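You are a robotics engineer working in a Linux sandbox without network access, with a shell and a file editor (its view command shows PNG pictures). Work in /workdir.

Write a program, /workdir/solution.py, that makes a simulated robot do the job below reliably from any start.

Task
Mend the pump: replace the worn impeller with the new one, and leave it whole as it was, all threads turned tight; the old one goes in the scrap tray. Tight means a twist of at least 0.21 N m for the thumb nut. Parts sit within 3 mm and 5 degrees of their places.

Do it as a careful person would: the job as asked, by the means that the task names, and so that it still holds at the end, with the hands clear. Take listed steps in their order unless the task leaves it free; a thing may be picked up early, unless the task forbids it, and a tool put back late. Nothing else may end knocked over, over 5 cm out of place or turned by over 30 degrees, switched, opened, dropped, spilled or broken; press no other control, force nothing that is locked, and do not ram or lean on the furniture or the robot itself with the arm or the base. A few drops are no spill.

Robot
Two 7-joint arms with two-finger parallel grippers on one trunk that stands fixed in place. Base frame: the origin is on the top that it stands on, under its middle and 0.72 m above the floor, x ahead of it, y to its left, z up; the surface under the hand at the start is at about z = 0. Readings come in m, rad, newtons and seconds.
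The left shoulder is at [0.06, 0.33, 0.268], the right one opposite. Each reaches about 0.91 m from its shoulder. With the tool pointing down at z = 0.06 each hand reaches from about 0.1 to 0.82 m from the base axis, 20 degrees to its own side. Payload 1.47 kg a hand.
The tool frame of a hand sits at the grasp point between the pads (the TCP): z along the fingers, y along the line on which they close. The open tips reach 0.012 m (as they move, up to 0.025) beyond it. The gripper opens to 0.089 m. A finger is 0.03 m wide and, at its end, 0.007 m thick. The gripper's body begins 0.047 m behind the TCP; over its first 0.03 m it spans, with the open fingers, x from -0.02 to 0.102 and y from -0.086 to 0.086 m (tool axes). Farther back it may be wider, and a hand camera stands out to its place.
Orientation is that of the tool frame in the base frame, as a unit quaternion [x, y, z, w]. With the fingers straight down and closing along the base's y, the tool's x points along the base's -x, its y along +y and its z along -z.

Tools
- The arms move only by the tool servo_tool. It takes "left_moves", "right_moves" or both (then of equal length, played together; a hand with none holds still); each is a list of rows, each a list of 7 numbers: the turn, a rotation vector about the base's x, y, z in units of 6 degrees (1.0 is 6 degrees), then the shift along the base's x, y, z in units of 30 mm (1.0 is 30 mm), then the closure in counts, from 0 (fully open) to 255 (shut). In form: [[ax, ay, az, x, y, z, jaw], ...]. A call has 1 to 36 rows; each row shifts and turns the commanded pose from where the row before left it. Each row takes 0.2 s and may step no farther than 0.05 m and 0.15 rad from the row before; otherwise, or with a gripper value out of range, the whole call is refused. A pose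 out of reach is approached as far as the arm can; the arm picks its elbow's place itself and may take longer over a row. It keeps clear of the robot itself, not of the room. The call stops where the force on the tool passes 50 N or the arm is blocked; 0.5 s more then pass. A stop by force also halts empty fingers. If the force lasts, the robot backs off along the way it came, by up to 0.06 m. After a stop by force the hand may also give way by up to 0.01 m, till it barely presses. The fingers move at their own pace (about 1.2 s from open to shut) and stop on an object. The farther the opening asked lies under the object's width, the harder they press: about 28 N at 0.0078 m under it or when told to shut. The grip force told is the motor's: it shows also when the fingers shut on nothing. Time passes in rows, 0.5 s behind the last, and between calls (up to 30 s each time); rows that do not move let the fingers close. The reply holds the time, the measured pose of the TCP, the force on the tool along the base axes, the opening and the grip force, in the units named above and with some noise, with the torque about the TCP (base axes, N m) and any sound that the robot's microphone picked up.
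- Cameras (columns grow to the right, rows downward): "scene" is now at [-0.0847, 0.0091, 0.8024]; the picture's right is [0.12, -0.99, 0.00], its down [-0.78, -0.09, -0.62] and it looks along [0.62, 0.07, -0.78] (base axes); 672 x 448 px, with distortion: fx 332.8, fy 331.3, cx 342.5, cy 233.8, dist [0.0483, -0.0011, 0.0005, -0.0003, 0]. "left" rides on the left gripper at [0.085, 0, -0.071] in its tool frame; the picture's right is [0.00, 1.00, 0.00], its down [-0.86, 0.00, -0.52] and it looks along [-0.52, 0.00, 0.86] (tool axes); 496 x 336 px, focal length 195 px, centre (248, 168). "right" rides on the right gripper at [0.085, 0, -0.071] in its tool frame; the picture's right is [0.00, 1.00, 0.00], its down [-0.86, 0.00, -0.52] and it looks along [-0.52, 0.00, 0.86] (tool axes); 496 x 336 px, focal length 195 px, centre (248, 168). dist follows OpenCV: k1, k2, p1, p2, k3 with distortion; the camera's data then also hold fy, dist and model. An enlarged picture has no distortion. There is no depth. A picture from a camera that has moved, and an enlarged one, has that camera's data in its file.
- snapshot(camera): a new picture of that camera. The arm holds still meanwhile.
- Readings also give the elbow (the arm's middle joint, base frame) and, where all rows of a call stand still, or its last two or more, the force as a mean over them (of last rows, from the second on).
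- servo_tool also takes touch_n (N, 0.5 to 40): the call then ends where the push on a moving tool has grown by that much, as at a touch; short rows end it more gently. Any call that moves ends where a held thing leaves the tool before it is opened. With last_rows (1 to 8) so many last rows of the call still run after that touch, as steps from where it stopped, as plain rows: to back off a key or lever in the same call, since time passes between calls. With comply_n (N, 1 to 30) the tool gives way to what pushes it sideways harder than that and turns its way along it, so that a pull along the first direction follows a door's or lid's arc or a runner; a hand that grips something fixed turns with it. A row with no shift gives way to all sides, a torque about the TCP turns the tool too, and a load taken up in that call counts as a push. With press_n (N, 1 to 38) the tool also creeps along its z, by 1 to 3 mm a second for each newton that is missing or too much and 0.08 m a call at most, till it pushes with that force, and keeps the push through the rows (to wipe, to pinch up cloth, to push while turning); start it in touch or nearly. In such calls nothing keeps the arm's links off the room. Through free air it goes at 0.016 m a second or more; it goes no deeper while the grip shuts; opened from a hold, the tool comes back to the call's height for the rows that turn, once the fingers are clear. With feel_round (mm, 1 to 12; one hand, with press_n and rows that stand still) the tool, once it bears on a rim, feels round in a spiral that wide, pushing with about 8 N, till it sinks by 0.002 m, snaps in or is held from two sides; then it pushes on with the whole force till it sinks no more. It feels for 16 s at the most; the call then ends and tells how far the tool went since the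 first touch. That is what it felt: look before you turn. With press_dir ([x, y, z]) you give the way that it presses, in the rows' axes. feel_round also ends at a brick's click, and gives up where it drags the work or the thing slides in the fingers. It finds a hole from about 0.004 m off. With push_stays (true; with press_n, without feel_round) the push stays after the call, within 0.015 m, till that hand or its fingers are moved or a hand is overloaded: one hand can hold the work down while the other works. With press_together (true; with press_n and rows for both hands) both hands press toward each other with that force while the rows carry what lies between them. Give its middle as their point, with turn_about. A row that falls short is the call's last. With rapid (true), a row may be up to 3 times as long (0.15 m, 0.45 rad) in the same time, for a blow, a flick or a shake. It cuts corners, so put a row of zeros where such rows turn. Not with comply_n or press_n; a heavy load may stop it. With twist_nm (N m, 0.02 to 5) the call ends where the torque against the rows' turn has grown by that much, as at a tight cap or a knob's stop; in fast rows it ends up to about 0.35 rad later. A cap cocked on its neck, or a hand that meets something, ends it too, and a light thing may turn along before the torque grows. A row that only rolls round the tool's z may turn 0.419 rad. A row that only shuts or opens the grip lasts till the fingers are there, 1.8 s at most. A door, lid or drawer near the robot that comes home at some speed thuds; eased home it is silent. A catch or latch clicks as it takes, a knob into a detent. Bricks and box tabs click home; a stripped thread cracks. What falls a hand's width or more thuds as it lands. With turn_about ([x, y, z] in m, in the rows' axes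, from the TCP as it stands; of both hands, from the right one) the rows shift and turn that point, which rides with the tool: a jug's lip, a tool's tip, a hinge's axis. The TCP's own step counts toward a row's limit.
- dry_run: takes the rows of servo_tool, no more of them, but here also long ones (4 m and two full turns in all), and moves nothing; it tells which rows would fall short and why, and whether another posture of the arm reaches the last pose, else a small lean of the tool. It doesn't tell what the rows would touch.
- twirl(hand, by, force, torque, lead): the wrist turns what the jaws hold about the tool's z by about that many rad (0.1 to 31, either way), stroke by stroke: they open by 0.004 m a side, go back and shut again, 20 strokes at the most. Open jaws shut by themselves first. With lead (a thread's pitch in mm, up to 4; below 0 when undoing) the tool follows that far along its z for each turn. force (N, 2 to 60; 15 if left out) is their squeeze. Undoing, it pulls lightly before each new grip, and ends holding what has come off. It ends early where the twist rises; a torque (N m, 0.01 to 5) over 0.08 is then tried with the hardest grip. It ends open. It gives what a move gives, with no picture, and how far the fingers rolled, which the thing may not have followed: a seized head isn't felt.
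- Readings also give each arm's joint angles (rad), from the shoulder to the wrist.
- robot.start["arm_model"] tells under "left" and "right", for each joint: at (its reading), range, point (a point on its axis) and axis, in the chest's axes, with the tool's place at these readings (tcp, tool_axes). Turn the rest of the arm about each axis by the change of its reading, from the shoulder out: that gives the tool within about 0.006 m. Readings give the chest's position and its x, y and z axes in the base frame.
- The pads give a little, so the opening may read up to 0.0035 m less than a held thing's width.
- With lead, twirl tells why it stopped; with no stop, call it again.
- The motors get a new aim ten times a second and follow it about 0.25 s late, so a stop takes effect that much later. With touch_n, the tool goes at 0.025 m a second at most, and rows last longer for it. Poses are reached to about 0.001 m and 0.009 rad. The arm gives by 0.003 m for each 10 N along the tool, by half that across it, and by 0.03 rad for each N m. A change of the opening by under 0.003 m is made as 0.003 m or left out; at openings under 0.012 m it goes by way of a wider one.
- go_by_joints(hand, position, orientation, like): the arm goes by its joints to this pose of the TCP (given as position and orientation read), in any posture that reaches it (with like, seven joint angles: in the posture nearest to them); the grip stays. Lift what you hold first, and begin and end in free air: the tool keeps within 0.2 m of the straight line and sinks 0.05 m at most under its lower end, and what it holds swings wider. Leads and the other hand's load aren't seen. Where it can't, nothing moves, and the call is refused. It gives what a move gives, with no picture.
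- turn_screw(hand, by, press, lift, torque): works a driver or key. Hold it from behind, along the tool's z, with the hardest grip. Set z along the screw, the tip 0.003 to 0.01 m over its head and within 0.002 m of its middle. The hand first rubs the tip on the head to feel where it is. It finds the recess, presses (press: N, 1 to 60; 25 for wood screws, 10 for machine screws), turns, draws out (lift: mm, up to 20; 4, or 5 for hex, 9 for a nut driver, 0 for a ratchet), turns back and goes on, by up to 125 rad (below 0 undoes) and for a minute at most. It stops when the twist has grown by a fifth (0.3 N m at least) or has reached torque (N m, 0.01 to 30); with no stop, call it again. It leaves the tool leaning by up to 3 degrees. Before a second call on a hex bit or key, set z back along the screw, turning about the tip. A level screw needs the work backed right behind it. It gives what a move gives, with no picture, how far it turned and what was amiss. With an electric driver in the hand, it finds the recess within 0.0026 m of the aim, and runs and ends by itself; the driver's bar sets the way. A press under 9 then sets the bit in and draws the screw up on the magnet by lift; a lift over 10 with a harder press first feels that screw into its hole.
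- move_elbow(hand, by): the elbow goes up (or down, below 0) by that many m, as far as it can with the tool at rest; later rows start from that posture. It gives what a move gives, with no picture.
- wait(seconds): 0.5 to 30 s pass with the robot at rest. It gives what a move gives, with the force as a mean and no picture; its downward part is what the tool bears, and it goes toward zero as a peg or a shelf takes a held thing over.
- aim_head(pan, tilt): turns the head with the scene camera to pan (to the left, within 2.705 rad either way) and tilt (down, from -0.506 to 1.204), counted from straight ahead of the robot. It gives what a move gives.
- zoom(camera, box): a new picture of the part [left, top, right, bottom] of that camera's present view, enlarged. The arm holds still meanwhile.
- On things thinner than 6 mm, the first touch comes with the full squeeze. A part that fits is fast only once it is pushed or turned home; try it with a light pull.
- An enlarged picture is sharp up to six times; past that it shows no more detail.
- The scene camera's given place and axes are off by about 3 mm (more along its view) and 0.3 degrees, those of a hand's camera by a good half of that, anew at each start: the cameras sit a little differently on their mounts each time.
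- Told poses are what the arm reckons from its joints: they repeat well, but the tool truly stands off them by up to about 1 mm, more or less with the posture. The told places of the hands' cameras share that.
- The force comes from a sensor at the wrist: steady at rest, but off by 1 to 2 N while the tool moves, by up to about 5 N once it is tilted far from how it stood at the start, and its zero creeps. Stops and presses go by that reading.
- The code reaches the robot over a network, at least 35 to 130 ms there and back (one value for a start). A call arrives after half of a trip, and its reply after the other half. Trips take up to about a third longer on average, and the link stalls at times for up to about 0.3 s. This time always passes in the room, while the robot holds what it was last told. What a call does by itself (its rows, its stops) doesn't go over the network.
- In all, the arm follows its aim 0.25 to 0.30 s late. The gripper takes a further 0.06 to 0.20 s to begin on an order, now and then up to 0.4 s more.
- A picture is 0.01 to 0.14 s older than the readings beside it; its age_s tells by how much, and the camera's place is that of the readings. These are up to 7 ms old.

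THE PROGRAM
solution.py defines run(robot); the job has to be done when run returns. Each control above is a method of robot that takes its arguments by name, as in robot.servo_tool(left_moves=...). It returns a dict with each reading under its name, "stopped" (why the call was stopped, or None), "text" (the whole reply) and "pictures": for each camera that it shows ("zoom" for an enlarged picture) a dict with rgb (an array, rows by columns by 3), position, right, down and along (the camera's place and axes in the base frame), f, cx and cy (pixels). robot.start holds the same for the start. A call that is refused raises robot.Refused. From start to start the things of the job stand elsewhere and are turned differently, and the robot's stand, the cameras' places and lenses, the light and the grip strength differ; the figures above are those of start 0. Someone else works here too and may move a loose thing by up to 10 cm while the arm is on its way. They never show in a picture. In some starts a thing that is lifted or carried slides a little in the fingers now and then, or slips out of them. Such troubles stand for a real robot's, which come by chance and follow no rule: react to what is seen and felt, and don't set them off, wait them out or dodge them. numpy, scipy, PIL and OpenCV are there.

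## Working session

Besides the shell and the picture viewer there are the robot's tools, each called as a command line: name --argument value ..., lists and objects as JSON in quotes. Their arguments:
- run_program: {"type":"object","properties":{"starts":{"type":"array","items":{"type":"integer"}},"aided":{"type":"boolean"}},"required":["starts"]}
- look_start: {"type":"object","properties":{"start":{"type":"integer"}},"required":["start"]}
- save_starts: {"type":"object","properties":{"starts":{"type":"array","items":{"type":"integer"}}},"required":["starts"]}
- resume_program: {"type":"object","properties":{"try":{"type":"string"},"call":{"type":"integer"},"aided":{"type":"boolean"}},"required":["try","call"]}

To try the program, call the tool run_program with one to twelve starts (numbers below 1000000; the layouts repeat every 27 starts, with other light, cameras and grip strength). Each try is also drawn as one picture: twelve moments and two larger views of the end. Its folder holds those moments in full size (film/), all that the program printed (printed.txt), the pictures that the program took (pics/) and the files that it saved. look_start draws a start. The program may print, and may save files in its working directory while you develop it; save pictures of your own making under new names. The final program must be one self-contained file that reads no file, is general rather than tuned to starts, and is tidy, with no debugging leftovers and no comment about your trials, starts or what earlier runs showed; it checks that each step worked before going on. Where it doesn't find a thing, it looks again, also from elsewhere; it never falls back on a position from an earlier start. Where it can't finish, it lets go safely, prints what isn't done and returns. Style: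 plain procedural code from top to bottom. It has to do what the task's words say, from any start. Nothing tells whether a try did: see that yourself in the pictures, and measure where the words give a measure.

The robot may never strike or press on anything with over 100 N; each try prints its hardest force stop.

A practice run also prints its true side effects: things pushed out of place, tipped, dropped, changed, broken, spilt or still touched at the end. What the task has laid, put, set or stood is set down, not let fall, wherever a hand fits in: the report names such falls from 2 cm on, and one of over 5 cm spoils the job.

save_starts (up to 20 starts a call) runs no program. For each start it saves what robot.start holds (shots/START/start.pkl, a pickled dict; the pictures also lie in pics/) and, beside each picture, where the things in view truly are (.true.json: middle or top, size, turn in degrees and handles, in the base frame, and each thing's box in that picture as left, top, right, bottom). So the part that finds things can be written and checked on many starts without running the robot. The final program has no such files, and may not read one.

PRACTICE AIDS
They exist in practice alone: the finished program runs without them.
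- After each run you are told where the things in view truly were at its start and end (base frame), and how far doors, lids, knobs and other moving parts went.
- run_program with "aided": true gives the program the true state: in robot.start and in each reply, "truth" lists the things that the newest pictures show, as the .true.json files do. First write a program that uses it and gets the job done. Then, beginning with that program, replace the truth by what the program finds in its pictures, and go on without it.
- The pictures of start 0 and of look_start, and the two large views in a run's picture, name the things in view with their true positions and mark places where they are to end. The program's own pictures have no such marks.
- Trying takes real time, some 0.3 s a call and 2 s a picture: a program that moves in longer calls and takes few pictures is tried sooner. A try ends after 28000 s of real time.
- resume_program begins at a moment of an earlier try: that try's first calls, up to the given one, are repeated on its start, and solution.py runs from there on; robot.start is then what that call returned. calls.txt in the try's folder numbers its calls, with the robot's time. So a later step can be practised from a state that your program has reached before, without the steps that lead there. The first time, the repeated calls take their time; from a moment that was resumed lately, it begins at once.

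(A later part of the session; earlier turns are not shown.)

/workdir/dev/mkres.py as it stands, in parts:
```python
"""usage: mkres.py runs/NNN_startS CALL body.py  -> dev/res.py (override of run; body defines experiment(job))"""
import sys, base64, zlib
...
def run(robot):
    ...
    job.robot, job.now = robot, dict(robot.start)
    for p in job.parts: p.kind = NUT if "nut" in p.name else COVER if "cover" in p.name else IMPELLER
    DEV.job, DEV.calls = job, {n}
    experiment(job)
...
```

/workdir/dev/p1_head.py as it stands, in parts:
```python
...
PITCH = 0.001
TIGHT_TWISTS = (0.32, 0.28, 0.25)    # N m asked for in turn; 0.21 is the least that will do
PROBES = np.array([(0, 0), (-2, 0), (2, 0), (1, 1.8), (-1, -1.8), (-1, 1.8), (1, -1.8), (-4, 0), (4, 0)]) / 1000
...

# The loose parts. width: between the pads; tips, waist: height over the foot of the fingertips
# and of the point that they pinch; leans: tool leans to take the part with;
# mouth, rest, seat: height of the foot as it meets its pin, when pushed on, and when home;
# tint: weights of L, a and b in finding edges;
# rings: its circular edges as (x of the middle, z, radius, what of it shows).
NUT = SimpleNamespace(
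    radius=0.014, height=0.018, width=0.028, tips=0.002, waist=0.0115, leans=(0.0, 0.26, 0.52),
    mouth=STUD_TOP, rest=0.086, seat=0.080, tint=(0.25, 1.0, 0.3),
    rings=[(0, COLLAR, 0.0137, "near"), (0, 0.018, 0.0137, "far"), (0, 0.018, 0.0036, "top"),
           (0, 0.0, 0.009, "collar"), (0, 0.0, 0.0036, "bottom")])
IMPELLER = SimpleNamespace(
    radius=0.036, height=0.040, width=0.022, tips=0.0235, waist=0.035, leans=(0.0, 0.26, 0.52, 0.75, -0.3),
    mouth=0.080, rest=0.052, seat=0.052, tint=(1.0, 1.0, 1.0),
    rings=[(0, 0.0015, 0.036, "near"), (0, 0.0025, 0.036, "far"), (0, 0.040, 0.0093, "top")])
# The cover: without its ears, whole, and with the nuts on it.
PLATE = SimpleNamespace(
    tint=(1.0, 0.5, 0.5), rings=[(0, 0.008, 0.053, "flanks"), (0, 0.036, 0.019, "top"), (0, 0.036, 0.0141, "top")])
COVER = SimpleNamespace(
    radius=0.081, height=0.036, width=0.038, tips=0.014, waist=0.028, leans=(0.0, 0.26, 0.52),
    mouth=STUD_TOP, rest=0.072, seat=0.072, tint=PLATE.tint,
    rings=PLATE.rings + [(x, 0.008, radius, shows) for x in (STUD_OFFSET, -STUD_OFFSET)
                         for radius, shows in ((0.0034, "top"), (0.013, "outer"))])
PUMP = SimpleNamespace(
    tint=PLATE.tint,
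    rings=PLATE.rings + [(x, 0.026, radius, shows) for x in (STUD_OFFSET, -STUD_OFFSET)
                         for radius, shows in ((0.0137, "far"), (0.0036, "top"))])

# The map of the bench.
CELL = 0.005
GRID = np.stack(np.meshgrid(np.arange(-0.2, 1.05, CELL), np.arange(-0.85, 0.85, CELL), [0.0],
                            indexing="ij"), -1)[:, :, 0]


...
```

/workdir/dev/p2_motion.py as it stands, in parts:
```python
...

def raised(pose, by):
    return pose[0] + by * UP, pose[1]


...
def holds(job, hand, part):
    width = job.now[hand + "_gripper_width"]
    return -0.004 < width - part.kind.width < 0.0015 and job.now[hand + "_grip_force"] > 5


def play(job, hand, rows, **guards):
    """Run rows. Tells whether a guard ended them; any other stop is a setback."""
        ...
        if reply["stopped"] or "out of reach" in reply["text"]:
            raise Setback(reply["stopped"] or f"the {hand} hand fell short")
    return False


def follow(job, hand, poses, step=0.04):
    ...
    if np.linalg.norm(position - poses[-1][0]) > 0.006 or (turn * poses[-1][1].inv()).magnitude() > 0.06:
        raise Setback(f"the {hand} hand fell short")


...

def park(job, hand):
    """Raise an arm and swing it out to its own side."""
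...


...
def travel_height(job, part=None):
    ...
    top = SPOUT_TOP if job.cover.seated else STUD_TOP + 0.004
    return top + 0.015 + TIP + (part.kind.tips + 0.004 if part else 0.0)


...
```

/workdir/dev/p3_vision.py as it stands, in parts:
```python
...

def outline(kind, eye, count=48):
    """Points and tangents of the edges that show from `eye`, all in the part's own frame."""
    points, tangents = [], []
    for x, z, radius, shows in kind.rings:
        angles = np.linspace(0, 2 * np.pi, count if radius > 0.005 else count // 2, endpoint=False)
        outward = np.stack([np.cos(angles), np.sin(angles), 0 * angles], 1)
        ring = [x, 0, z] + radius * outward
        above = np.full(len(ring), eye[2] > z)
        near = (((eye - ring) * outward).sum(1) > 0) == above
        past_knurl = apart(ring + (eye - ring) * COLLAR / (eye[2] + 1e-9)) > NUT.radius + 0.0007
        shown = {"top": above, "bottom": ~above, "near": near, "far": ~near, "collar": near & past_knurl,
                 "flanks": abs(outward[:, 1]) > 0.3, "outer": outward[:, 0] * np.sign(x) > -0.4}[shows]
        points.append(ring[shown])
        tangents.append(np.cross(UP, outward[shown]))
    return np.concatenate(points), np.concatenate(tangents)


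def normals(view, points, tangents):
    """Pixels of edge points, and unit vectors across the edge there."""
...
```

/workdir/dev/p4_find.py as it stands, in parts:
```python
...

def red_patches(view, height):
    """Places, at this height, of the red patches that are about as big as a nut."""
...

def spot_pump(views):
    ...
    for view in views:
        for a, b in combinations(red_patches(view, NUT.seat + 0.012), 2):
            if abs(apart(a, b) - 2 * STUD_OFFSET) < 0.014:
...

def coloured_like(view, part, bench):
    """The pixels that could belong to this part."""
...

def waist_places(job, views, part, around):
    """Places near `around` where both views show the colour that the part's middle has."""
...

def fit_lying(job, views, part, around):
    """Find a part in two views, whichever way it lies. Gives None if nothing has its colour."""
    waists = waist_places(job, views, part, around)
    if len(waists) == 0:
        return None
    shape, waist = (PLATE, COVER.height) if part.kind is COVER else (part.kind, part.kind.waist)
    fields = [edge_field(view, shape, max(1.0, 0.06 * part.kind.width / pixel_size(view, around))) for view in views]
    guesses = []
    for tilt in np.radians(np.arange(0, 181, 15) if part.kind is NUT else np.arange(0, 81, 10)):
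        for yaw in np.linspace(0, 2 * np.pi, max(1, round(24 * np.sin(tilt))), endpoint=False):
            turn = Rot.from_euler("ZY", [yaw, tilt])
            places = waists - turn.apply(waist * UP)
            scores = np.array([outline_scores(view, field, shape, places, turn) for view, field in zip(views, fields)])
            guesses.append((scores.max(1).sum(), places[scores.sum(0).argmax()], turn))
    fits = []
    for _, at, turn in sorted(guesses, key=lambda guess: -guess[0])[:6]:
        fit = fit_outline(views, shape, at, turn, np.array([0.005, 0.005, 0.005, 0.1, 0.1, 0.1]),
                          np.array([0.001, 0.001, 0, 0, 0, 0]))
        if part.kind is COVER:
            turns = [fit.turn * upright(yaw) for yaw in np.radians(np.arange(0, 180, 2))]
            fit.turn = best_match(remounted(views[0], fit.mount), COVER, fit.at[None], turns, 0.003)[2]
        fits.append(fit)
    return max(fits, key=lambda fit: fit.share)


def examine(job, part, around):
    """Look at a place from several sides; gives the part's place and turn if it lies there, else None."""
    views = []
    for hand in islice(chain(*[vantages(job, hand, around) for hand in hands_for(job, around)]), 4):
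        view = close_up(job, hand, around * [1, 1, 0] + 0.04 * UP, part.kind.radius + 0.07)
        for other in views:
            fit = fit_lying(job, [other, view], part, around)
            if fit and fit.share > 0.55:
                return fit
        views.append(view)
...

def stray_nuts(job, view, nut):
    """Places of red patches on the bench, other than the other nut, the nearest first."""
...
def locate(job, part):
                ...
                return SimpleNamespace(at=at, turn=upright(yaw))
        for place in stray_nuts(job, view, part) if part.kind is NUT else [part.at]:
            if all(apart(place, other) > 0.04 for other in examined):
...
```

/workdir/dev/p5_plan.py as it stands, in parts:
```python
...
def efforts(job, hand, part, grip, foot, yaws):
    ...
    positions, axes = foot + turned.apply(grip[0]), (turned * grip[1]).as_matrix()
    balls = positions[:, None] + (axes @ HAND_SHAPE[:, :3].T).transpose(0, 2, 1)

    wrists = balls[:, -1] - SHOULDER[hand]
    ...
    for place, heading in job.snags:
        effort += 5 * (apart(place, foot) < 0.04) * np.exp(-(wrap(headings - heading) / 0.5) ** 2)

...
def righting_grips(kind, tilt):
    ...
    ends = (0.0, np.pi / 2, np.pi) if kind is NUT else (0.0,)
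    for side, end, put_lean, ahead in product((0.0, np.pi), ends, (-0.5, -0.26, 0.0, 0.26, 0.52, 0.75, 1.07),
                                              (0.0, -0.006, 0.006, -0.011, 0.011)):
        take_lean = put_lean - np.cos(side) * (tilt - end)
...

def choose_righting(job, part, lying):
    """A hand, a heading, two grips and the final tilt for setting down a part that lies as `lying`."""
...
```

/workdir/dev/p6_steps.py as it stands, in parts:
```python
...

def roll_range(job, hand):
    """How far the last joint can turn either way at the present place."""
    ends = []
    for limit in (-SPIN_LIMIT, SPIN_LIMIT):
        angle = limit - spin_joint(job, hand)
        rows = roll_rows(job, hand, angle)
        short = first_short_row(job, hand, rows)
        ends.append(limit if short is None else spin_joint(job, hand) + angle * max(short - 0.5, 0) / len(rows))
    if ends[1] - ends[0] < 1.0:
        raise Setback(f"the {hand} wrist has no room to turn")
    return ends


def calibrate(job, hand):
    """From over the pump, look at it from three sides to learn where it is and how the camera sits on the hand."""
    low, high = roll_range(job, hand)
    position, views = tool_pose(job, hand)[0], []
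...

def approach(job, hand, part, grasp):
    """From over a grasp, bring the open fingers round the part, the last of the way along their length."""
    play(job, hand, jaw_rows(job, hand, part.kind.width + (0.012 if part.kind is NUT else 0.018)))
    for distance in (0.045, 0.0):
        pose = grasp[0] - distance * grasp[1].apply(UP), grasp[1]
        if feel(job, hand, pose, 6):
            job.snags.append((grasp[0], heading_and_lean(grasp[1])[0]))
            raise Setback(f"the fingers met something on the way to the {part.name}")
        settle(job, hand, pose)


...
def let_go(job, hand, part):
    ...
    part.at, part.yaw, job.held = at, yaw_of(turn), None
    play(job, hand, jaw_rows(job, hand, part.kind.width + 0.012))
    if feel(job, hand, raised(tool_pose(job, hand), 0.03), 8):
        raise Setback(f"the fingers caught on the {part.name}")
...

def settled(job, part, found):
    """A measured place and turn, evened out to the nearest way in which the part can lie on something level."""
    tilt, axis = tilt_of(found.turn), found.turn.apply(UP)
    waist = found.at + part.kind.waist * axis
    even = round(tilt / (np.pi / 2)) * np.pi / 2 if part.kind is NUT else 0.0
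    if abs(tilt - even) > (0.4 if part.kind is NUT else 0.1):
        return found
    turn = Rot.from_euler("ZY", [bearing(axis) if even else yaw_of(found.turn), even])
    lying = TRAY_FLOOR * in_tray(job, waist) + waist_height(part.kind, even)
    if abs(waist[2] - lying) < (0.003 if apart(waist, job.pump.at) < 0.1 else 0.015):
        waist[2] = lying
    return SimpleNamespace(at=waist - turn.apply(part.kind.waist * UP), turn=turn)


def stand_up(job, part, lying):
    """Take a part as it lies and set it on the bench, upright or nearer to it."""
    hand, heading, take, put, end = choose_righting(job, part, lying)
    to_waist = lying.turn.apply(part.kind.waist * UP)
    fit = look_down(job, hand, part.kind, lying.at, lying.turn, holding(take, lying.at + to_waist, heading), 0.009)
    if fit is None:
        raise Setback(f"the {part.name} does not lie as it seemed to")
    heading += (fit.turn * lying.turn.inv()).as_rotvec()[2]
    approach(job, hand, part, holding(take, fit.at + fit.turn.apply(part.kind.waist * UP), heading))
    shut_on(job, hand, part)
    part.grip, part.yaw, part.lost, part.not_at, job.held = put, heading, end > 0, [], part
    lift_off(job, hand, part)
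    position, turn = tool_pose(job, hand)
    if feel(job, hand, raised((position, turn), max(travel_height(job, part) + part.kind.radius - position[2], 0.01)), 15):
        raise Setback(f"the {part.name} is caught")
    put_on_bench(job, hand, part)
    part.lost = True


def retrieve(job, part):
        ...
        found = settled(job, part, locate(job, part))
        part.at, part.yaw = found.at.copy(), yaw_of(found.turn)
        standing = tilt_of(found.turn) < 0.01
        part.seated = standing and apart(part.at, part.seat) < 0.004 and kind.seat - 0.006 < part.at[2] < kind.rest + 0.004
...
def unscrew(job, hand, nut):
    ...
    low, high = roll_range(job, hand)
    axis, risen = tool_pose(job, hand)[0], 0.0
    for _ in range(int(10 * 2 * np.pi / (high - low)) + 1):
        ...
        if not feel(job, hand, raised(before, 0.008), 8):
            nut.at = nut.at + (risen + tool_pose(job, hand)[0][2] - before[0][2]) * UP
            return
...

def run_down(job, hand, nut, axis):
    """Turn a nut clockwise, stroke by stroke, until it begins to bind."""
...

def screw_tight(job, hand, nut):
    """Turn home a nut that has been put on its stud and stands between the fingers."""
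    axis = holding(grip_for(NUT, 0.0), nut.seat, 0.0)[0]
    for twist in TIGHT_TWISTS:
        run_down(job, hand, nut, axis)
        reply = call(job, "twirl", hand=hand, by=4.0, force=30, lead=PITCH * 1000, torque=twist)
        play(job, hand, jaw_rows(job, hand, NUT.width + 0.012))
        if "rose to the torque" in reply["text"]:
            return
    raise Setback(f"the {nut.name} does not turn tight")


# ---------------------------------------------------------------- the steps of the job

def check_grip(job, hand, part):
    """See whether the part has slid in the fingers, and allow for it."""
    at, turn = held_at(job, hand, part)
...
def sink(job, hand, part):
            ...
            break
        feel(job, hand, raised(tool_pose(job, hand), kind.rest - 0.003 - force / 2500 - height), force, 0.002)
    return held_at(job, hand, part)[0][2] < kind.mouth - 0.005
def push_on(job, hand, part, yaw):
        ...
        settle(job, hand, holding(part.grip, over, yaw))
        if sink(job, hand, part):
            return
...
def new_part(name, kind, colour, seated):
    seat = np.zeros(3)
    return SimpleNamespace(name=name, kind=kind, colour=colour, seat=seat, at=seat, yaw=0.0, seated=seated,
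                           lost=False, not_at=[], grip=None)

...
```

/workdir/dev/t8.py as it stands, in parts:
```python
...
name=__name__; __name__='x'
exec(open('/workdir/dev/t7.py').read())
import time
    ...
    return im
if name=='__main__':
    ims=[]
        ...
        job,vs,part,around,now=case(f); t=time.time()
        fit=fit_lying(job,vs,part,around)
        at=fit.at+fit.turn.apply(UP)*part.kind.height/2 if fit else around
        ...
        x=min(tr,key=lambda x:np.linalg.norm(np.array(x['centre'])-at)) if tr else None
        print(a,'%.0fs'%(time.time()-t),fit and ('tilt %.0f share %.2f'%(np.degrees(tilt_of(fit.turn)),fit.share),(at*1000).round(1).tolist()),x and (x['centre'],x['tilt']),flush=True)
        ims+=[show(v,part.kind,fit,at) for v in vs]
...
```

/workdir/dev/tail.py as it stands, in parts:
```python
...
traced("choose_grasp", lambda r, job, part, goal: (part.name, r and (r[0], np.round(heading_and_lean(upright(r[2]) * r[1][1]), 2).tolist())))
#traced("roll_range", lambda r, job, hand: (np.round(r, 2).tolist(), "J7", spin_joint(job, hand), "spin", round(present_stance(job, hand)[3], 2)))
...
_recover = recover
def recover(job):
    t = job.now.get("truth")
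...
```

```bash
cd /workdir; rm -rf dev_v2; cp -r dev dev_v2; cat dev/vis.py | head -20; cat > /tmp/ed1.py <<'E'
import sys; sys.path.insert(0,'/workdir/dev')
from ed import *
s=open('/workdir/dev/p1_head.py').read()
i=s.index('# The loose parts.'); j=s.index('# The map of the bench.')
s=s[:i]+'''# The loose parts. width: between the pads; tips, waist: height over the foot of the fingertips
# and of the point that they pinch; leans: tool leans to take the part with;
# mouth, rest, seat: height of the foot as it meets its pin, when pushed on, and when home;
# tint: weights of L, a and b in finding edges;
# rings: its circular edges as (x of the middle, z, radius, what of it shows);
# edge: the pinch for turning it over, with its point and its distance from the far edge (arm).
NUT = SimpleNamespace(
    radius=0.014, height=0.018, width=0.028, arm=0.0, tips=0.002, waist=0.0115, leans=(0.0, 0.26, 0.52),
    mouth=STUD_TOP, rest=0.086, seat=0.080, tint=(0.25, 1.0, 0.3),
    rings=[(0, COLLAR, 0.0137, "near"), (0, 0.018, 0.0137, "far"), (0, 0.018, 0.0036, "all"),
           (0, 0.0, 0.009, "collar"), (0, 0.0, 0.0036, "all")])
IMPELLER = SimpleNamespace(
    radius=0.036, height=0.040, width=0.022, arm=0.0, tips=0.0235, waist=0.035, leans=(0.0, 0.26, 0.52, 0.75, -0.3),
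    mouth=0.080, rest=0.052, seat=0.052, tint=(1.0, 1.0, 1.0),
    rings=[(0, 0.0015, 0.036, "near"), (0, 0.0025, 0.036, "far"), (0, 0.040, 0.0093, "all"), (0, 0.0, 0.0045, "all")],
    edge=SimpleNamespace(point=np.array([0, 0, 0.002]), width=0.072, arm=0.036, tip=0.0185, depth=0.009))
# The cover: without its ears, whole, and with the nuts on it.
PLATE = SimpleNamespace(
    tint=(1.0, 0.5, 0.5), rings=[(0, 0.008, 0.053, "flanks"), (0, 0.036, 0.019, "all"), (0, 0.036, 0.0141, "all"),
                                 (0, 0.0, 0.053, "flanks"), (0, 0.0, 0.0141, "all")])
COVER = SimpleNamespace(
    radius=0.081, height=0.036, width=0.038, arm=0.0, tips=0.014, waist=0.028, leans=(0.0, 0.26, 0.52),
    mouth=STUD_TOP, rest=0.072, seat=0.072, tint=PLATE.tint,
    rings=PLATE.rings + [(x, z, radius, shows) for x in (STUD_OFFSET, -STUD_OFFSET) for z in (0.0, 0.008)
                         for radius, shows in ((0.0034, "all"), (0.013, "outer"))],
    edge=SimpleNamespace(point=np.array([-0.070, 0, 0.004]), width=0.026, arm=0.151, tip=TIP, depth=0.007))
PUMP = SimpleNamespace(
    tint=PLATE.tint,
    rings=PLATE.rings + [(x, 0.026, radius, shows) for x in (STUD_OFFSET, -STUD_OFFSET)
                         for radius, shows in ((0.0137, "far"), (0.0036, "all"))])

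'''+s[j:]
open('/workdir/dev/p1_head.py','w').write(s)

subdef('p3_vision.py','outline','''
def outline(kind, eye, count=48):
    """Points and tangents of the edges that show from `eye`, all in the part's own frame."""
    points, tangents, from_top = [], [], eye[2] > 0
    for x, z, radius, shows in kind.rings:
        angles = np.linspace(0, 2 * np.pi, count if radius > 0.005 else count // 2, endpoint=False)
        outward = np.stack([np.cos(angles), np.sin(angles), 0 * angles], 1)
        ring = [x, 0, z] + radius * outward
        facing = np.full(len(ring), from_top == (z > 0))
        near = (((eye - ring) * outward).sum(1) > 0) == from_top
        past_knurl = apart(ring + (eye - ring) * COLLAR / (eye[2] + 1e-9)) > NUT.radius + 0.0007
        shown = {"all": facing, "near": near, "far": ~near, "collar": near & past_knurl,
                 "flanks": facing & (abs(outward[:, 1]) > 0.3),
                 "outer": facing & (outward[:, 0] * np.sign(x) > -0.4)}[shows]
        points.append(ring[shown])
        tangents.append(np.cross(UP, outward[shown]))
    return np.concatenate(points), np.concatenate(tangents)
''')

subdef('p4_find.py','waist_places','''
def marks(job, view, part, around):
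    """Per pixel, how surely it shows the part's colour or, of the cover, its dark bore."""
    def blurred(mask, size):
        return cv2.GaussianBlur(mask.astype(np.float32), (0, 0), size / pixel_size(view, around))

    bare, bench = bare_bench(view, job.bare)
    if part.kind is COVER:
        bore = view.lab[..., 0] < 0.7 * bench[0]
        return 1.3 * (blurred(bore, 0.004) - blurred(bore, 0.018))
    return blurred(coloured_like(view, part, bench, shaded=True) & ~bare, 0.004)


def marked_points(kind, tilt):
    """Points of a part that show its mark from above when it lies at this tilt; the first is the surest."""
    if kind is IMPELLER:
        disc = [0.027 * level(angle) + 0.003 * UP for angle in np.arange(8) * np.pi / 4]
        return np.array([0.008 * UP, 0.022 * UP, 0.028 * UP, 0.034 * UP, *disc])
    return np.array([UP * (kind.waist if kind is NUT else kind.height * (tilt < np.pi / 2))])


def marked_places(job, views, strengths, part, around):
    """Places near `around`, and not on the other parts, where all views show the part's mark."""
    step = 0.002 if part.kind is NUT else 0.003
    places = lattice(around * [1, 1, 0], 0.08, step) + np.arange(0.005, 0.14, step)[:, None, None] * UP
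    sure = np.ones(places.shape[:2], bool)
    for view, strength in zip(views, strengths):
        pixels = project(view, places)
        sure &= (sample(strength, pixels) > 0.55) & in_frame(view, pixels)
    for other in job.parts:
        if other is not part and other.colour == part.colour and not other.lost:
            sure &= np.linalg.norm(places - other.at - other.kind.waist * UP, axis=-1) > 1.6 * other.kind.radius
    places = places[sure]
    return places[::1 + len(places) // 12000]
''')
subdef('p4_find.py','fit_lying','''
def fit_lying(job, views, part, around):
    """Find a part in two views, whichever way it lies. Gives None if nothing has its colour."""
    def covered(places, turn):
        points = places[:, None] + turn.apply(marked_points(part.kind, tilt_of(turn)))
        return np.min([share_of(view, (2 * strength).clip(0, 1), points)
                       for view, strength in zip(views, strengths)], axis=0)

    strengths = [marks(job, view, part, around) for view in views]
    marked = marked_places(job, views, strengths, part, around)
    if len(marked) == 0:
        return None
    shape = PLATE if part.kind is COVER else part.kind
    fields = [edge_field(view, shape, max(1.0, 0.06 * part.kind.width / pixel_size(view, around))) for view in views]
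    guesses, steps = [], 12 if part.kind is NUT else 18
    for tilt in np.linspace(0, np.pi, steps + 1):
        for yaw in np.linspace(0, 2 * np.pi, max(1, round(2 * steps * np.sin(tilt))), endpoint=False):
            turn = Rot.from_euler("ZY", [yaw, tilt])
            places = marked - turn.apply(marked_points(part.kind, tilt)[0])
            cover = covered(places, turn)
            places, cover = places[cover > cover.max() - 0.1], cover[cover > cover.max() - 0.1]
            scores = np.array([outline_scores(view, field, shape, places, turn) for view, field in zip(views, fields)])
            guesses.append((scores.max(1).sum() + cover.max(), places[scores.sum(0).argmax()], turn))
    fits = []
    for _, at, turn in sorted(guesses, key=lambda guess: -guess[0])[:6]:
        fit = fit_outline(views, shape, at, turn, np.array([0.005, 0.005, 0.005, 0.1, 0.1, 0.1]),
                          np.array([0.001, 0.001, 0, 0, 0, 0]))
        fit.share *= covered(fit.at[None], fit.turn)[0] ** 2
        if part.kind is COVER:
            turns = [fit.turn * upright(yaw) for yaw in np.radians(np.arange(0, 180, 2))]
            fit.turn = best_match(remounted(views[0], fit.mount), COVER, fit.at[None], turns, 0.003)[2]
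        fits.append(fit)
    return max(fits, key=lambda fit: fit.share)
''')
subdef('p4_find.py','coloured_like','''
def coloured_like(view, part, bench, shaded=False):
    """The pixels that could belong to this part; white in the shade looks grey."""
    if part.colour == "red":
        return is_red(view.lab)
    if part.colour == "brown":
        return is_brown(view.lab)
    neutral = np.linalg.norm(view.lab[..., 1:] - bench[1:], axis=-1) < 18
    return neutral & (view.lab[..., 0] > bench[0] * (1.1 if part.colour == "white" and not shaded else 0.7))
''')
E
python3 /tmp/ed1.py; dev/build.sh final; python3 dev/t8.py 021:10:118 021:14:164 021:11:149 021:11:147 021:20:107 021:20:105 021:24:179 022:123:13 022:123:15 022:123:19 022:114:19 022:118:13 2>&1 | tail -14
```

```text
import pickle,sys,time,glob,os,json
exec(''.join(open(f).read() for f in sorted(glob.glob('/workdir/dev/p[1-6]_*.py'))))
np.set_printoptions(precision=4,suppress=True,linewidth=150)
def bgr(view): return (cv2.cvtColor(view.lab,cv2.COLOR_Lab2BGR)*255).clip(0,255).astype(np.uint8).copy()
def draw(view,kind,at,turn,im=None):
    im=bgr(view) if im is None else im
    p,_=outline(kind,turn.inv().apply(view.at-at),64); w=at+turn.apply(p)
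    for q,h in zip(project(view,w),view.hidden(w)): cv2.circle(im,(int(round(q[0]*8)),int(round(q[1]*8))),7,(255,0,255) if h else (0,255,0),-1,cv2.LINE_AA,3)
    return im
def tile(ims,cols,w=480,names=None,out='/workdir/dev/v.png'):
    h=w*ims[0].shape[0]//ims[0].shape[1]
    ims=[cv2.resize(i,(w,h),interpolation=cv2.INTER_AREA) for i in ims]
    for i,n in zip(ims,names or []): cv2.putText(i,str(n),(4,14),0,0.45,(0,255,255),1,cv2.LINE_AA)
    while len(ims)%cols: ims.append(ims[0]*0)
    cv2.imwrite(out,np.vstack([np.hstack(ims[i:i+cols]) for i in range(0,len(ims),cols)]))
def old(n,mount=np.zeros(6),hand='left'):
    c,S=pickle.load(open('/workdir/runs/'+n+'.pkl','rb')); job=SimpleNamespace(now=S,mount={hand:mount}); return hand_view(job,hand,c),job
1482 solution.py
021:10:118 7s ('tilt 180 share 0.86', [483.8, 264.4, 20.1]) ([0.483, 0.263, 0.018], 180)
021:14:164 9s ('tilt 180 share 0.99', [417.4, -163.0, 21.4]) ([0.418, -0.162, 0.018], 180)
021:11:149 8s ('tilt 95 share 0.55', [225.0, -6.5, 86.6]) ([0.224, -0.006, 0.085], 98)
021:11:147 8s ('tilt 95 share 0.53', [225.0, -6.6, 86.1]) ([0.224, -0.006, 0.085], 98)
021:20:107 10s ('tilt 140 share 0.60', [230.0, 76.0, 20.4]) ([0.23, 0.077, 0.021], 137)
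021:20:105 8s ('tilt 139 share 0.61', [229.8, 76.1, 22.4]) ([0.23, 0.077, 0.021], 137)
021:24:179 0s None ([0.425, 0.234, 0.019], 126)
022:123:13 7s ('tilt 102 share 0.70', [356.6, -247.9, 82.9]) None
022:123:15 9s ('tilt 102 share 0.73', [356.1, -248.2, 84.0]) None
022:123:19 9s ('tilt 102 share 0.66', [356.3, -247.0, 81.0]) None
022:114:19 13s ('tilt 4 share 0.76', [552.5, 59.9, 86.5]) None
022:118:13 12s ('tilt 1 share 0.49', [550.7, 59.2, 78.5]) None
```

View /workdir/dev/v.png

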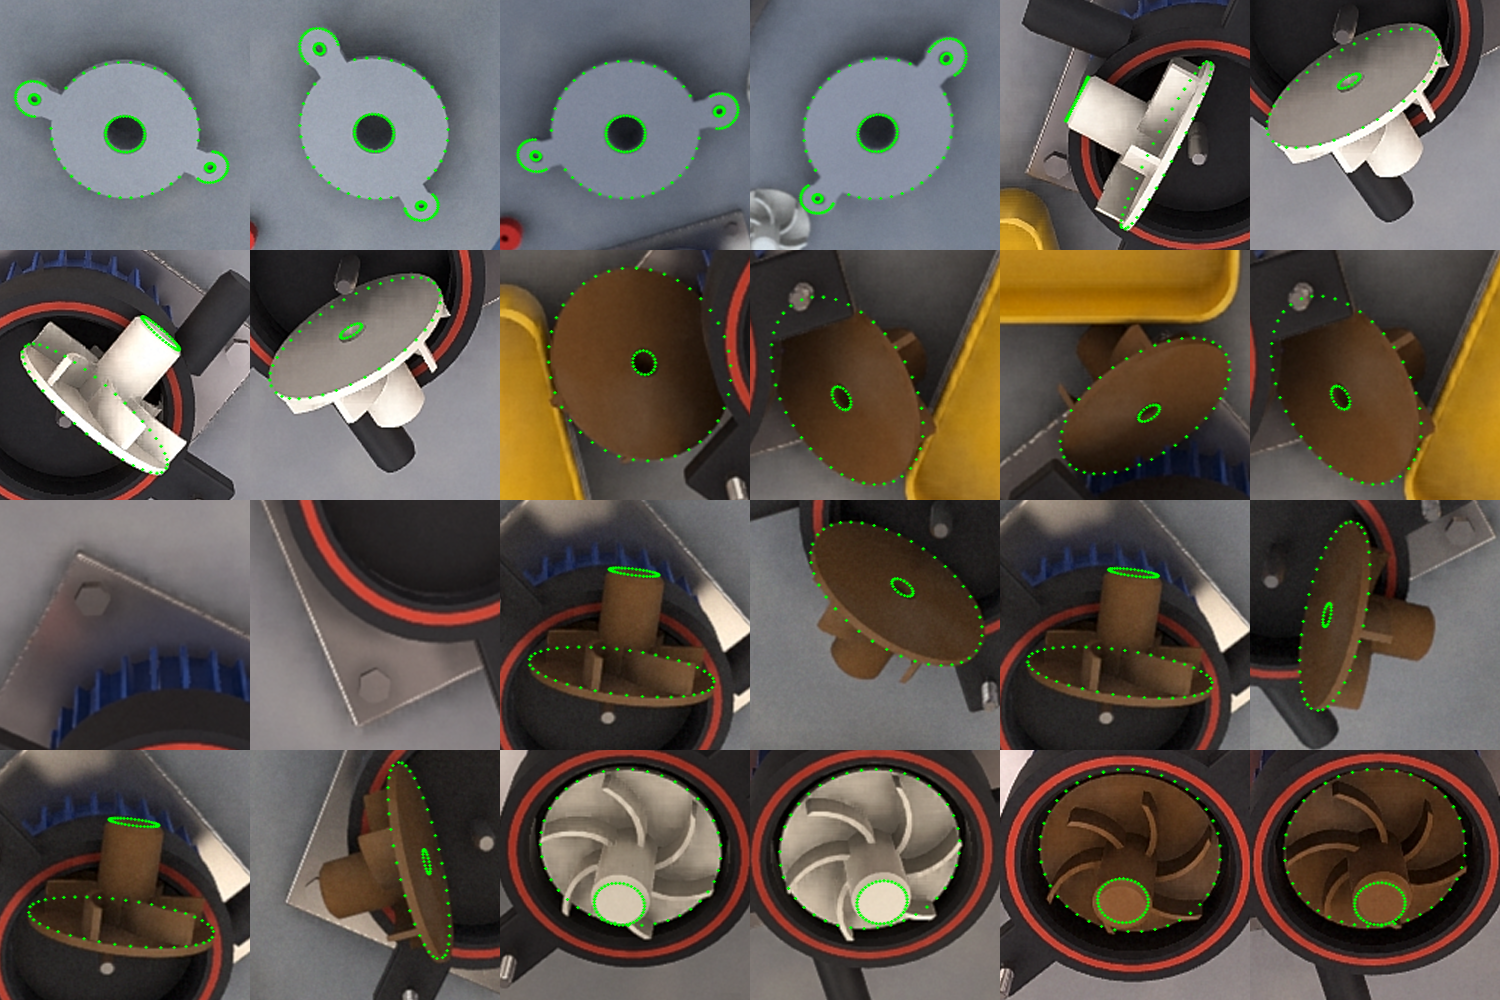

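```bash
cd /workdir; cat > dev/t9.py <<'E'
import sys
exec(open('/workdir/dev/t8.py').read().split("if name==")[0])
files=[f for p in sys.argv[3:] for f in sorted(glob.glob(p))]
for f in files[int(sys.argv[1])::int(sys.argv[2])]:
    try: job,vs,part,around,now=case(f)
    except Exception as e: continue
    job.pump=getattr(job,'pump')
    fit=fit_lying(job,vs,part,around)
    at=fit.at+fit.turn.apply(UP)*part.kind.height/2 if fit else around
    tr=[x for x in now.get('truth',[]) if x['name']==part.name]
    x=min(tr,key=lambda x:np.linalg.norm(np.array(x['centre'])-at)) if tr else None
    print(f[-28:-8],part.name.replace(' ','_'),'share %.2f'%fit.share if fit else 'none 0', 'err %.1f dtilt %.0f tilt %d near %d'%(1000*np.linalg.norm(at-x['centre']),np.degrees(tilt_of(fit.turn))-x['tilt'],x['tilt'],1000*apart(x['centre'],around)) if x and fit else 'true@%s'%(x and round(1000*apart(x['centre'],around))),flush=True)
E
ls runs/0{18,19,20,21}*/*_case.pk | wc -l
(OMP_NUM_THREADS=1 python3 dev/t9.py 0 4 '/workdir/runs/01[89]*/*_case.pk' '/workdir/runs/02[01]*/*_case.pk' > /tmp/reg0.txt 2>&1 &) ; (OMP_NUM_THREADS=1 python3 dev/t9.py 2 4 '/workdir/runs/01[89]*/*_case.pk' '/workdir/runs/02[01]*/*_case.pk' > /tmp/reg1.txt 2>&1 &) ; sleep 45; cat /tmp/reg0.txt /tmp/reg1.txt
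```

```text
404
uns/018_start12/v013 worn_impeller share 0.81 err 0.8 dtilt -0 tilt 3 near 12
runs/020_start0/v019 thumb_nut share 0.97 true@None
runs/020_start0/v035 thumb_nut share 0.98 err 1.7 dtilt -1 tilt 180 near 1
runs/020_start0/v051 thumb_nut share 1.00 true@None
runs/020_start0/v067 thumb_nut share 1.00 true@None
runs/020_start0/v011 thumb_nut share 0.71 err 1.0 dtilt -0 tilt 90 near 0
runs/020_start0/v027 thumb_nut share 0.99 err 0.9 dtilt -1 tilt 180 near 2
runs/020_start0/v043 thumb_nut share 0.97 err 1.9 dtilt -1 tilt 180 near 2
runs/020_start0/v059 thumb_nut share 1.00 true@None
runs/020_start0/v075 thumb_nut share 1.00 true@Nonels: cannot access 'runs/019*/*_case.pk': No such file or directory
```

```bash
cd /workdir; cat > /tmp/ed2.py <<'E'
import sys; sys.path.insert(0,'/workdir/dev')
from ed import *
sub('p1_head.py','width=0.072, arm=0.036, tip=0.0185, depth=0.009)','width=0.072, arm=0.036, least_lean=-0.6)')
sub('p1_head.py','width=0.026, arm=0.151, tip=TIP, depth=0.007)','width=0.026, arm=0.151, least_lean=-1.3)')
sub('p1_head.py','TIGHT_TWISTS = (0.32, 0.28, 0.25)    # N m asked for in turn; 0.21 is the least that will do',
 'TIGHT_TWISTS = (0.32, 0.32, 0.3, 0.28, 0.26, 0.25)    # N m asked for in turn; 0.21 is the least that will do')
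sub('p1_head.py','# The map of the bench.','''LEANS = (-0.5, -0.26, 0.0, 0.26, 0.52, 0.75, 1.07)    # tool leans for taking a part that has fallen
ON_EDGE = 1.22               # the tilt at which an overturned part is set on its edge
EDGE_DEPTH = 0.008           # how far the fingertips reach past the point of an edge pinch

# The map of the bench.''')
sub('p1_head.py','''"near"), (0, 0.0025, 0.036, "far"), (0, 0.040, 0.0093, "all"), (0, 0.0, 0.0045, "all")],''','''"near"), (0, 0.0025, 0.036, "far"), (0, 0.04, 0.0093, "all"), (0, 0, 0.0045, "all")],''')
sub('p1_head.py','''"outer"))],
    edge=SimpleNamespace(point=np.array([-0.070''','''"outer"))],
    edge=SimpleNamespace(point=np.array([0.070''')
sub('p1_head.py','''(0.0036, "all"))])

LEANS''','''(0.0036, "all"))])
LEANS''')

# motion
sub('p2_motion.py','width - part.kind.width < 0.0015','width - part.pinch.width < 0.0015')
sub('p2_motion.py','def play(job','''def snagged(job, hand, trouble):
    """The setback for a hand that met trouble; its pose is noted, so that the next try goes another way."""
    position, turn = tool_pose(job, hand)
    job.snags.append((position, heading_and_lean(turn)[0]))
    return Setback(trouble)


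def play(job''')
sub('p2_motion.py','raise Setback(reply["stopped"] or f"the {hand} hand fell short")','raise snagged(job, hand, reply["stopped"] or f"the {hand} hand fell short")')
sub('p2_motion.py','''        raise Setback(f"the {hand} hand fell short")''','''        raise snagged(job, hand, f"the {hand} hand fell short")''')
sub('p2_motion.py','(part.kind.tips + 0.004 if part else 0.0)','(max(part.kind.tips, part.pinch.arm) + 0.004 if part else 0.0)')
sub('p2_motion.py','def raised(pose','''def tip_reach(opening):
    """How far the fingertips reach beyond the TCP."""
    return TIP - 0.013 * max((opening - 0.03) / (FULL_OPENING - 0.03), 0.0) ** 2


def raised(pose''')

# finding
subdef('p4_find.py','red_patches','''
def patches(view, mask, height, sizes):
    """Places, at this height, of the patches of a mask that are of a size between these two."""
    _, _, stats, middles = cv2.connectedComponentsWithStats(mask.astype(np.uint8))
    places = [back_project(view, middle, height) for middle in middles[1:]]
    return [place for place, area in zip(places, stats[1:, cv2.CC_STAT_AREA])
            if sizes[0] < np.sqrt(area) * pixel_size(view, place) < sizes[1] and apart(place) < 1.1]
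''')
sub('p4_find.py','combinations(red_patches(view, NUT.seat + 0.012), 2)','combinations(patches(view, is_red(view.lab), NUT.seat + 0.012, (0.013, 0.04)), 2)')
subdef('p4_find.py','stray_nuts','''
def stray_places(job, view, part):
    """Places on the bench that show the part's mark and where no other part stands, the nearest first."""
    known = [other.at + other.kind.waist * UP for other in job.parts if other is not part and not other.lost]
    bench = ndimage.binary_dilation(job.bare | (job.headroom > 0), iterations=8)
    sizes = (0.035, 0.09) if part.kind is IMPELLER else (0.012, 0.04)
    places = [place for place in patches(view, marks(job, view, part, part.at) > 0.55, part.kind.waist, sizes)
              if on_map(bench, place)
              and all(apart(back_project(view, project(view, place), at[2]), at) > 0.02 for at in known)]
    return sorted(places, key=lambda place: apart(place, part.at))
''')
sub('p4_find.py','for place in stray_nuts(job, view, part) if part.kind is NUT else [part.at]:','for place in [part.at] * (part.kind is not NUT) + stray_places(job, view, part):')

# planning
sub('p5_plan.py','''    balls = positions[:, None] + (axes @ HAND_SHAPE[:, :3].T).transpose(0, 2, 1)
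''','''    shape = HAND_SHAPE[:, :3].copy()
    shape[:4, 1] += np.sign(shape[:4, 1]) * (part.pinch.width - NUT.width) / 2
    shape[:4, 2] += tip_reach(part.pinch.width) - TIP
    balls = positions[:, None] + (axes @ shape.T).transpose(0, 2, 1)
''')
sub('p5_plan.py','(apart(place, foot) < 0.04)','(apart(place, positions) < 0.05)')
sub('p5_plan.py','''    if part.kind is COVER:
        return (job.pump.yaw''','''    if part.pinch is COVER:
        return (job.pump.yaw''')
sub('p5_plan.py','''product((0.0, np.pi), ends, (-0.5, -0.26, 0.0, 0.26, 0.52, 0.75, 1.07),
                                              (0.0, -0.006, 0.006, -0.011, 0.011)):''','''product((0.0, np.pi), ends, LEANS, (0.0, -0.006, 0.006, -0.011, 0.011)):''')
subdef('p5_plan.py','choose_righting','''
def edge_reach(edge):
    """The point of an edge pinch in the tool's frame."""
    return (tip_reach(edge.width) - EDGE_DEPTH) * UP


def turning_grips(kind, tilt):
    """Ways like those of `righting_grips` to take an overturned part by its edge and stand it on the far edge."""
    edge, reach = kind.edge, edge_reach(kind.edge)
    for side, take_lean in product((0.0, np.pi), LEANS):
        put_lean = take_lean + np.cos(side) * (tilt - ON_EDGE)
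        if edge.least_lean < put_lean < 1.45:
            take, put = attitude(0.0, take_lean), attitude(0.0, put_lean)
            pinch = (kind.radius - edge.arm * np.cos(ON_EDGE)) * level(side) + edge.arm * np.sin(ON_EDGE) * UP
            cost = 2 * (take_lean ** 2 + put_lean ** 2)
            yield cost, side, (-take.apply(reach), take), (pinch - put.apply(reach), put), 0.0


def handles(part, turn):
    """The points that a part, turned so, can be pinched at; each with the sides that its top leans to, and its tilt."""
    if part.pinch is COVER.edge:
        ears = zip((1, -1), turn.apply([[1, 0, 0], [-1, 0, 0]]))
        return [(part.pinch.point * [end, 1, 1], np.array([bearing(ear)]), np.pi - np.arcsin(ear[2])) for end, ear in ears]
    sides = HEADINGS if np.sin(tilt_of(turn)) < 0.01 else np.array([bearing(turn.apply(UP))])
    return [(part.pinch.point if part.pinch.arm else part.kind.waist * UP, sides, tilt_of(turn))]


def choose_righting(job, part, lying):
    """A hand, a point of the part, a heading, two grips and the final tilt for setting down a part that lies so."""
    overturned = part.kind is not NUT and tilt_of(lying.turn) > ON_EDGE + 0.1
    part.pinch, options = part.kind.edge if overturned else part.kind, []
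    for hand, (point, sides, tilt) in product(SIDE, handles(part, lying.turn)):
        for cost, side, take, put, end in (turning_grips if overturned else righting_grips)(part.kind, tilt):
            effort = efforts(job, hand, part, take, lying.at + lying.turn.apply(point), sides + side)
            options += [(cost + own + 2 * (hand != job.hand), hand, point, heading, take, put, end)
                        for own, heading in zip(effort, sides + side) if own < 22]
    for hand, point, heading, take, put, end in by_hand(job, options):
        if can_follow(job, hand, way_down(job, hand, holding(take, lying.at + lying.turn.apply(point), heading))):
            return hand, point, heading, take, put, end
    raise Setback(f"neither hand can get at the {part.name}")
''')

# steps
subdef('p6_steps.py','roll_range','''
def roll_range(job, hand):
    """How far the last joint can turn either way, both at the present place and just over it."""
    ends, up = [], rows_through(job, hand, [raised(tool_pose(job, hand), HOVER)])
    for limit in (-SPIN_LIMIT, SPIN_LIMIT):
        angle = limit - spin_joint(job, hand)
        rows = roll_rows(job, hand, angle)
        free = len(rows)
        for first in ([], up):
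            short = first_short_row(job, hand, first + rows)
            free = free if short is None else min(free, max(short - len(first) - 0.5, 0))
        ends.append(spin_joint(job, hand) + angle * free / len(rows))
    if ends[1] - ends[0] < 1.0:
        raise snagged(job, hand, f"the {hand} wrist has no room to turn")
    return ends
''')
subdef('p6_steps.py','approach','''
def approach(job, hand, part, grasp):
    """From over a grasp, bring the open fingers round the part, the last of the way along their length."""
    play(job, hand, jaw_rows(job, hand, part.pinch.width + (0.012 if part.kind is NUT else 0.018)))
    for distance in (0.045, 0.0):
        pose = grasp[0] - distance * grasp[1].apply(UP), grasp[1]
        if feel(job, hand, pose, 6):
            raise snagged(job, hand, f"the fingers met something on the way to the {part.name}")
        settle(job, hand, pose)
''')
sub('p6_steps.py','jaw_rows(job, hand, part.kind.width + 0.012))\n    if feel(job, hand, raised(tool_pose(job, hand), 0.03), 8):','jaw_rows(job, hand, part.pinch.width + 0.012))\n    if feel(job, hand, raised(tool_pose(job, hand), 0.03), 8):')
subdef('p6_steps.py','lower','''
def swing_down(job, hand, part, foot):
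    """Lay a part that stands on its far edge on its foot, by an arc about that edge; it swivels in the fingers."""
    position, turn = tool_pose(job, hand)
    (heading, lean), reach, arm = heading_and_lean(turn), edge_reach(part.pinch), part.pinch.arm
    pinch = position + turn.apply(reach)
    tilts = np.linspace(np.arcsin(min(pinch[2] / arm, 0.98)), np.arcsin((EDGE_DEPTH + 0.003) / arm), 9)
    arc = arm * (np.outer(np.sin(tilts), UP) - np.outer(np.cos(tilts), level(bearing(pinch - foot))))
    turns = [attitude(heading, lean * min(share, 1)) for share in np.linspace(2, 0, 9)]
    poses = [(pinch + point - arc[0] - turn.apply(reach), turn) for point, turn in zip(arc, turns)]
    play(job, hand, rows_through(job, hand, poses[1:], 0.005, 0.06), touch_n=25)


def lower(job, hand, part, foot, yaw):
    """From over `foot`, set the part down there and let go of it."""
    pose = holding(part.grip, foot, yaw)
    touched = feel(job, hand, raised(pose, 0.012), 4) or feel(job, hand, raised(pose, -0.012), 4, 0.002)
    if part.pinch.arm:
        swing_down(job, hand, part, foot)
    elif not touched or held_at(job, hand, part)[0][2] > foot[2] + 0.011:
        raise snagged(job, hand, f"the {part.name} found no firm footing")
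    let_go(job, hand, part)
    part.at = foot.copy() if part.pinch.arm else np.append(part.at[:2], foot[2])
''')
subdef('p6_steps.py','settled','''
def settled(job, part, found):
    """A measured place and turn, evened out to the nearest way in which the part can lie on something level."""
    tilt, axis = tilt_of(found.turn), found.turn.apply(UP)
    waist = found.at + part.kind.waist * axis
    step, leeway = (np.pi / 2, 0.4) if part.kind is NUT else (np.pi, 0.1)
    even = round(tilt / step) * step
    if abs(tilt - even) > leeway:
        return found
    turn = Rot.from_euler("ZY", [bearing(axis) if np.sin(even) > 0.5 else yaw_of(found.turn), even])
    lying = TRAY_FLOOR * in_tray(job, waist) + waist_height(part.kind, even)
    if abs(waist[2] - lying) < (0.003 if apart(waist, job.pump.at) < 0.1 else 0.015):
        waist[2] = lying
    return SimpleNamespace(at=waist - turn.apply(part.kind.waist * UP), turn=turn)
''')
subdef('p6_steps.py','stand_up','''
def stand_up(job, part, lying):
    """Take a part as it lies and set it on the bench, upright or nearer to it."""
    hand, point, heading, take, put, end = choose_righting(job, part, lying)
    grasp = holding(take, lying.at + lying.turn.apply(point), heading)
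    fit = look_down(job, hand, part.kind, lying.at, lying.turn, grasp, 0.009)
    if fit is None:
        raise snagged(job, hand, f"the {part.name} does not lie as it seemed to")
    heading += (fit.turn * lying.turn.inv()).as_rotvec()[2]
    approach(job, hand, part, holding(take, fit.at + fit.turn.apply(point), heading))
    shut_on(job, hand, part)
    part.grip, part.yaw, part.lost, part.not_at, job.held = put, heading, end > 0, [], part
    lift_off(job, hand, part)
    if not rise(job, hand, travel_height(job, part) + part.kind.width):
        raise Setback(f"the {part.name} is caught")
    put_on_bench(job, hand, part)
    part.lost = True
''')
sub('p6_steps.py','''        part.at, part.yaw = found.at.copy(), yaw_of(found.turn)
''','''        part.at, part.yaw, part.pinch = found.at.copy(), yaw_of(found.turn), kind
''')
sub('p2_motion.py','def park(job','''def rise(job, hand, height):
    """Go up to this height, after a turn if a part of the robot is overhead. Tells whether the way was free."""
    position, turn = tool_pose(job, hand)
    for angle in (0.0, 0.8, -0.8, 1.6, -1.6):
        turned = position, upright(angle) * turn
        poses = [turned, raised(turned, max(height - position[2], 0.002))]
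        if can_follow(job, hand, poses):
            return not play(job, hand, rows_through(job, hand, poses, 0.004, 0.05), touch_n=15)
    return False


def park(job''')
subdef('p6_steps.py','recover','''
def recover(job):
    """After a setback, free the hand: stand what it holds on the bench, and rise."""
    hand, part = job.hand, job.held
    if hand is None:
        return
    if part and rise(job, hand, travel_height(job, part)):
        put_on_bench(job, hand, part)
        part.lost = True
    elif part:
        part.at, part.lost, job.held = tool_pose(job, hand)[0] * [1, 1, 0], True, None
    play(job, hand, jaw_rows(job, hand, job.now[hand + "_gripper_width"] + 0.01))
    if not rise(job, hand, travel_height(job)):
        raise Setback("the hand is caught")
''')
subdef('p6_steps.py','run_down','''
def run_down(job, hand, nut, axis, low, high):
    """Turn a nut clockwise, stroke by stroke, until it begins to bind."""
    for _ in range(int(9 * 2 * np.pi / (high - low)) + 1):
        regrip(job, hand, nut, axis, high)
        down = [[0, 0, 0, 0, 0, -PITCH / 0.03, job.jaw[hand]]]
        if play(job, hand, down + roll_rows(job, hand, low - high), twist_nm=0.15):
            return
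    raise Setback(f"the {nut.name} does not take its thread")
''')
subdef('p6_steps.py','screw_tight','''
def screw_tight(job, hand, nut):
    """Turn home a nut that stands on its stud between the fingers, until it has twice withstood the twist."""
    axis = holding(grip_for(NUT, 0.0), nut.seat, 0.0)[0] + 0.004 * UP     # the fingertips keep off the cover
    (low, high), withstood = roll_range(job, hand), 0
    for twist in TIGHT_TWISTS:
        if not withstood:
            run_down(job, hand, nut, axis, low, high)
        regrip(job, hand, nut, axis, (low + high) / 2)
        reply = call(job, "twirl", hand=hand, by=4.0, force=30, lead=PITCH * 1000, torque=twist)
        withstood += "rose to the torque" in reply["text"]
        play(job, hand, jaw_rows(job, hand, NUT.width + 0.012))
        if withstood == 2:
            return
    raise Setback(f"the {nut.name} does not turn tight")
''')
sub('p6_steps.py','axis, risen = tool_pose(job, hand)[0], 0.0','axis, risen = tool_pose(job, hand)[0] + 0.001 * UP, 0.0')
sub('p6_steps.py','nut.at = nut.at + (risen + tool_pose','nut.at = nut.at + (risen + tool_pose')
subdef('p6_steps.py','sink','''
def sink(job, hand, part, over):
    """Let the part down from the pose `over`, pushing harder only once it is well on its pin. Tells whether it got on."""
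    kind = part.kind
    drop = held_at(job, hand, part)[0][2] - kind.rest + 0.003
    for force in (4, 6, 8) if kind is NUT else (4, 6, 8, 14, 25, 38):
        height = held_at(job, hand, part)[0][2]
        if height < kind.rest + 0.0015 or (force > 8 and height > kind.mouth - 0.005):
            break
        position, turn = tool_pose(job, hand)
        back = (over[0] - position) * [1, 1, 0] * (force > 8)
        follow(job, hand, [(position + back, turn)]) if back.any() else None
        feel(job, hand, raised((position + back, turn), kind.rest - 0.003 - force / 2500 - height), force, 0.002)
    return held_at(job, hand, part)[0][2] < kind.mouth - 0.005
''')
sub('p6_steps.py','''        if sink(job, hand, part):''','''        if sink(job, hand, part, holding(part.grip, over, yaw)):''')
sub('p6_steps.py','''        feel(job, hand, raised(tool_pose(job, hand), kind''','''        feel(job, hand, raised(tool_pose(job, hand), kind''') if 0 else None
sub('p6_steps.py','''    drop = held_at(job, hand, part)[0][2] - kind.rest + 0.003
''','')
sub('p6_steps.py','''        back = (over[0] - position) * [1, 1, 0] * (force > 8)
        follow(job, hand, [(position + back, turn)]) if back.any() else None
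        feel(job, hand, raised((position + back, turn), kind.rest - 0.003 - force / 2500 - height), force, 0.002)
''','''        if force > 8:
            follow(job, hand, [(np.append(over[0][:2], position[2]), turn)])
        feel(job, hand, raised(tool_pose(job, hand), kind.rest - 0.003 - force / 2500 - height), force, 0.002)
''')
sub('p6_steps.py','''    return SimpleNamespace(name=name, kind=kind, colour=colour, seat=seat, at=seat, yaw=0.0, seated=seated,
                           lost=False, not_at=[], grip=None)''','''    return SimpleNamespace(name=name, kind=kind, colour=colour, seat=seat, at=seat, yaw=0.0, seated=seated,
                           lost=False, not_at=[], pinch=kind, grip=None)''')
sub('tail.py','''(r[0], "heading", round(r[1], 2), "leans", round(heading_and_lean(r[2][1])[1], 2), round(heading_and_lean(r[3][1])[1], 2), "end", round(r[4], 2)))''','''(r[0], "heading %.2f leans %.2f %.2f end %.2f" % (r[2], heading_and_lean(r[3][1])[1], heading_and_lean(r[4][1])[1], r[5])))''')
sub('mkres.py','''COVER if "cover" in p.name else IMPELLER
''','''COVER if "cover" in p.name else IMPELLER; p.pinch = p.kind
''')
E
python3 /tmp/ed2.py && dev/build.sh; cat /tmp/reg0.txt /tmp/reg1.txt | wc -l; cat /tmp/reg0.txt /tmp/reg1.txt | awk '$3=="share" && $5=="err"{k=($6<4 && $8<12 && $8>-12)?"ok":"BAD"; print $2, k, $4, ($6<4?"":$0)}' | sort | awk '{k=$1" "$2; s[k]=s[k]" "$3} END{for(k in s) print k, s[k]}' | cut -c1-700; cat /tmp/reg0.txt /tmp/reg1.txt | awk '$3=="share" && $5=="err" && ($6>=4 || $8>=12 || $8<=-12) && $4>0.35'
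```

```text
1658 solution.py
36
thumb_nut ok  0.71 0.97 0.98 0.99 1.00 1.00 1.00 1.00 1.00 1.00 1.00 1.00 1.00 1.00 1.00 1.00 1.00 1.00
worn_impeller ok  0.81
```

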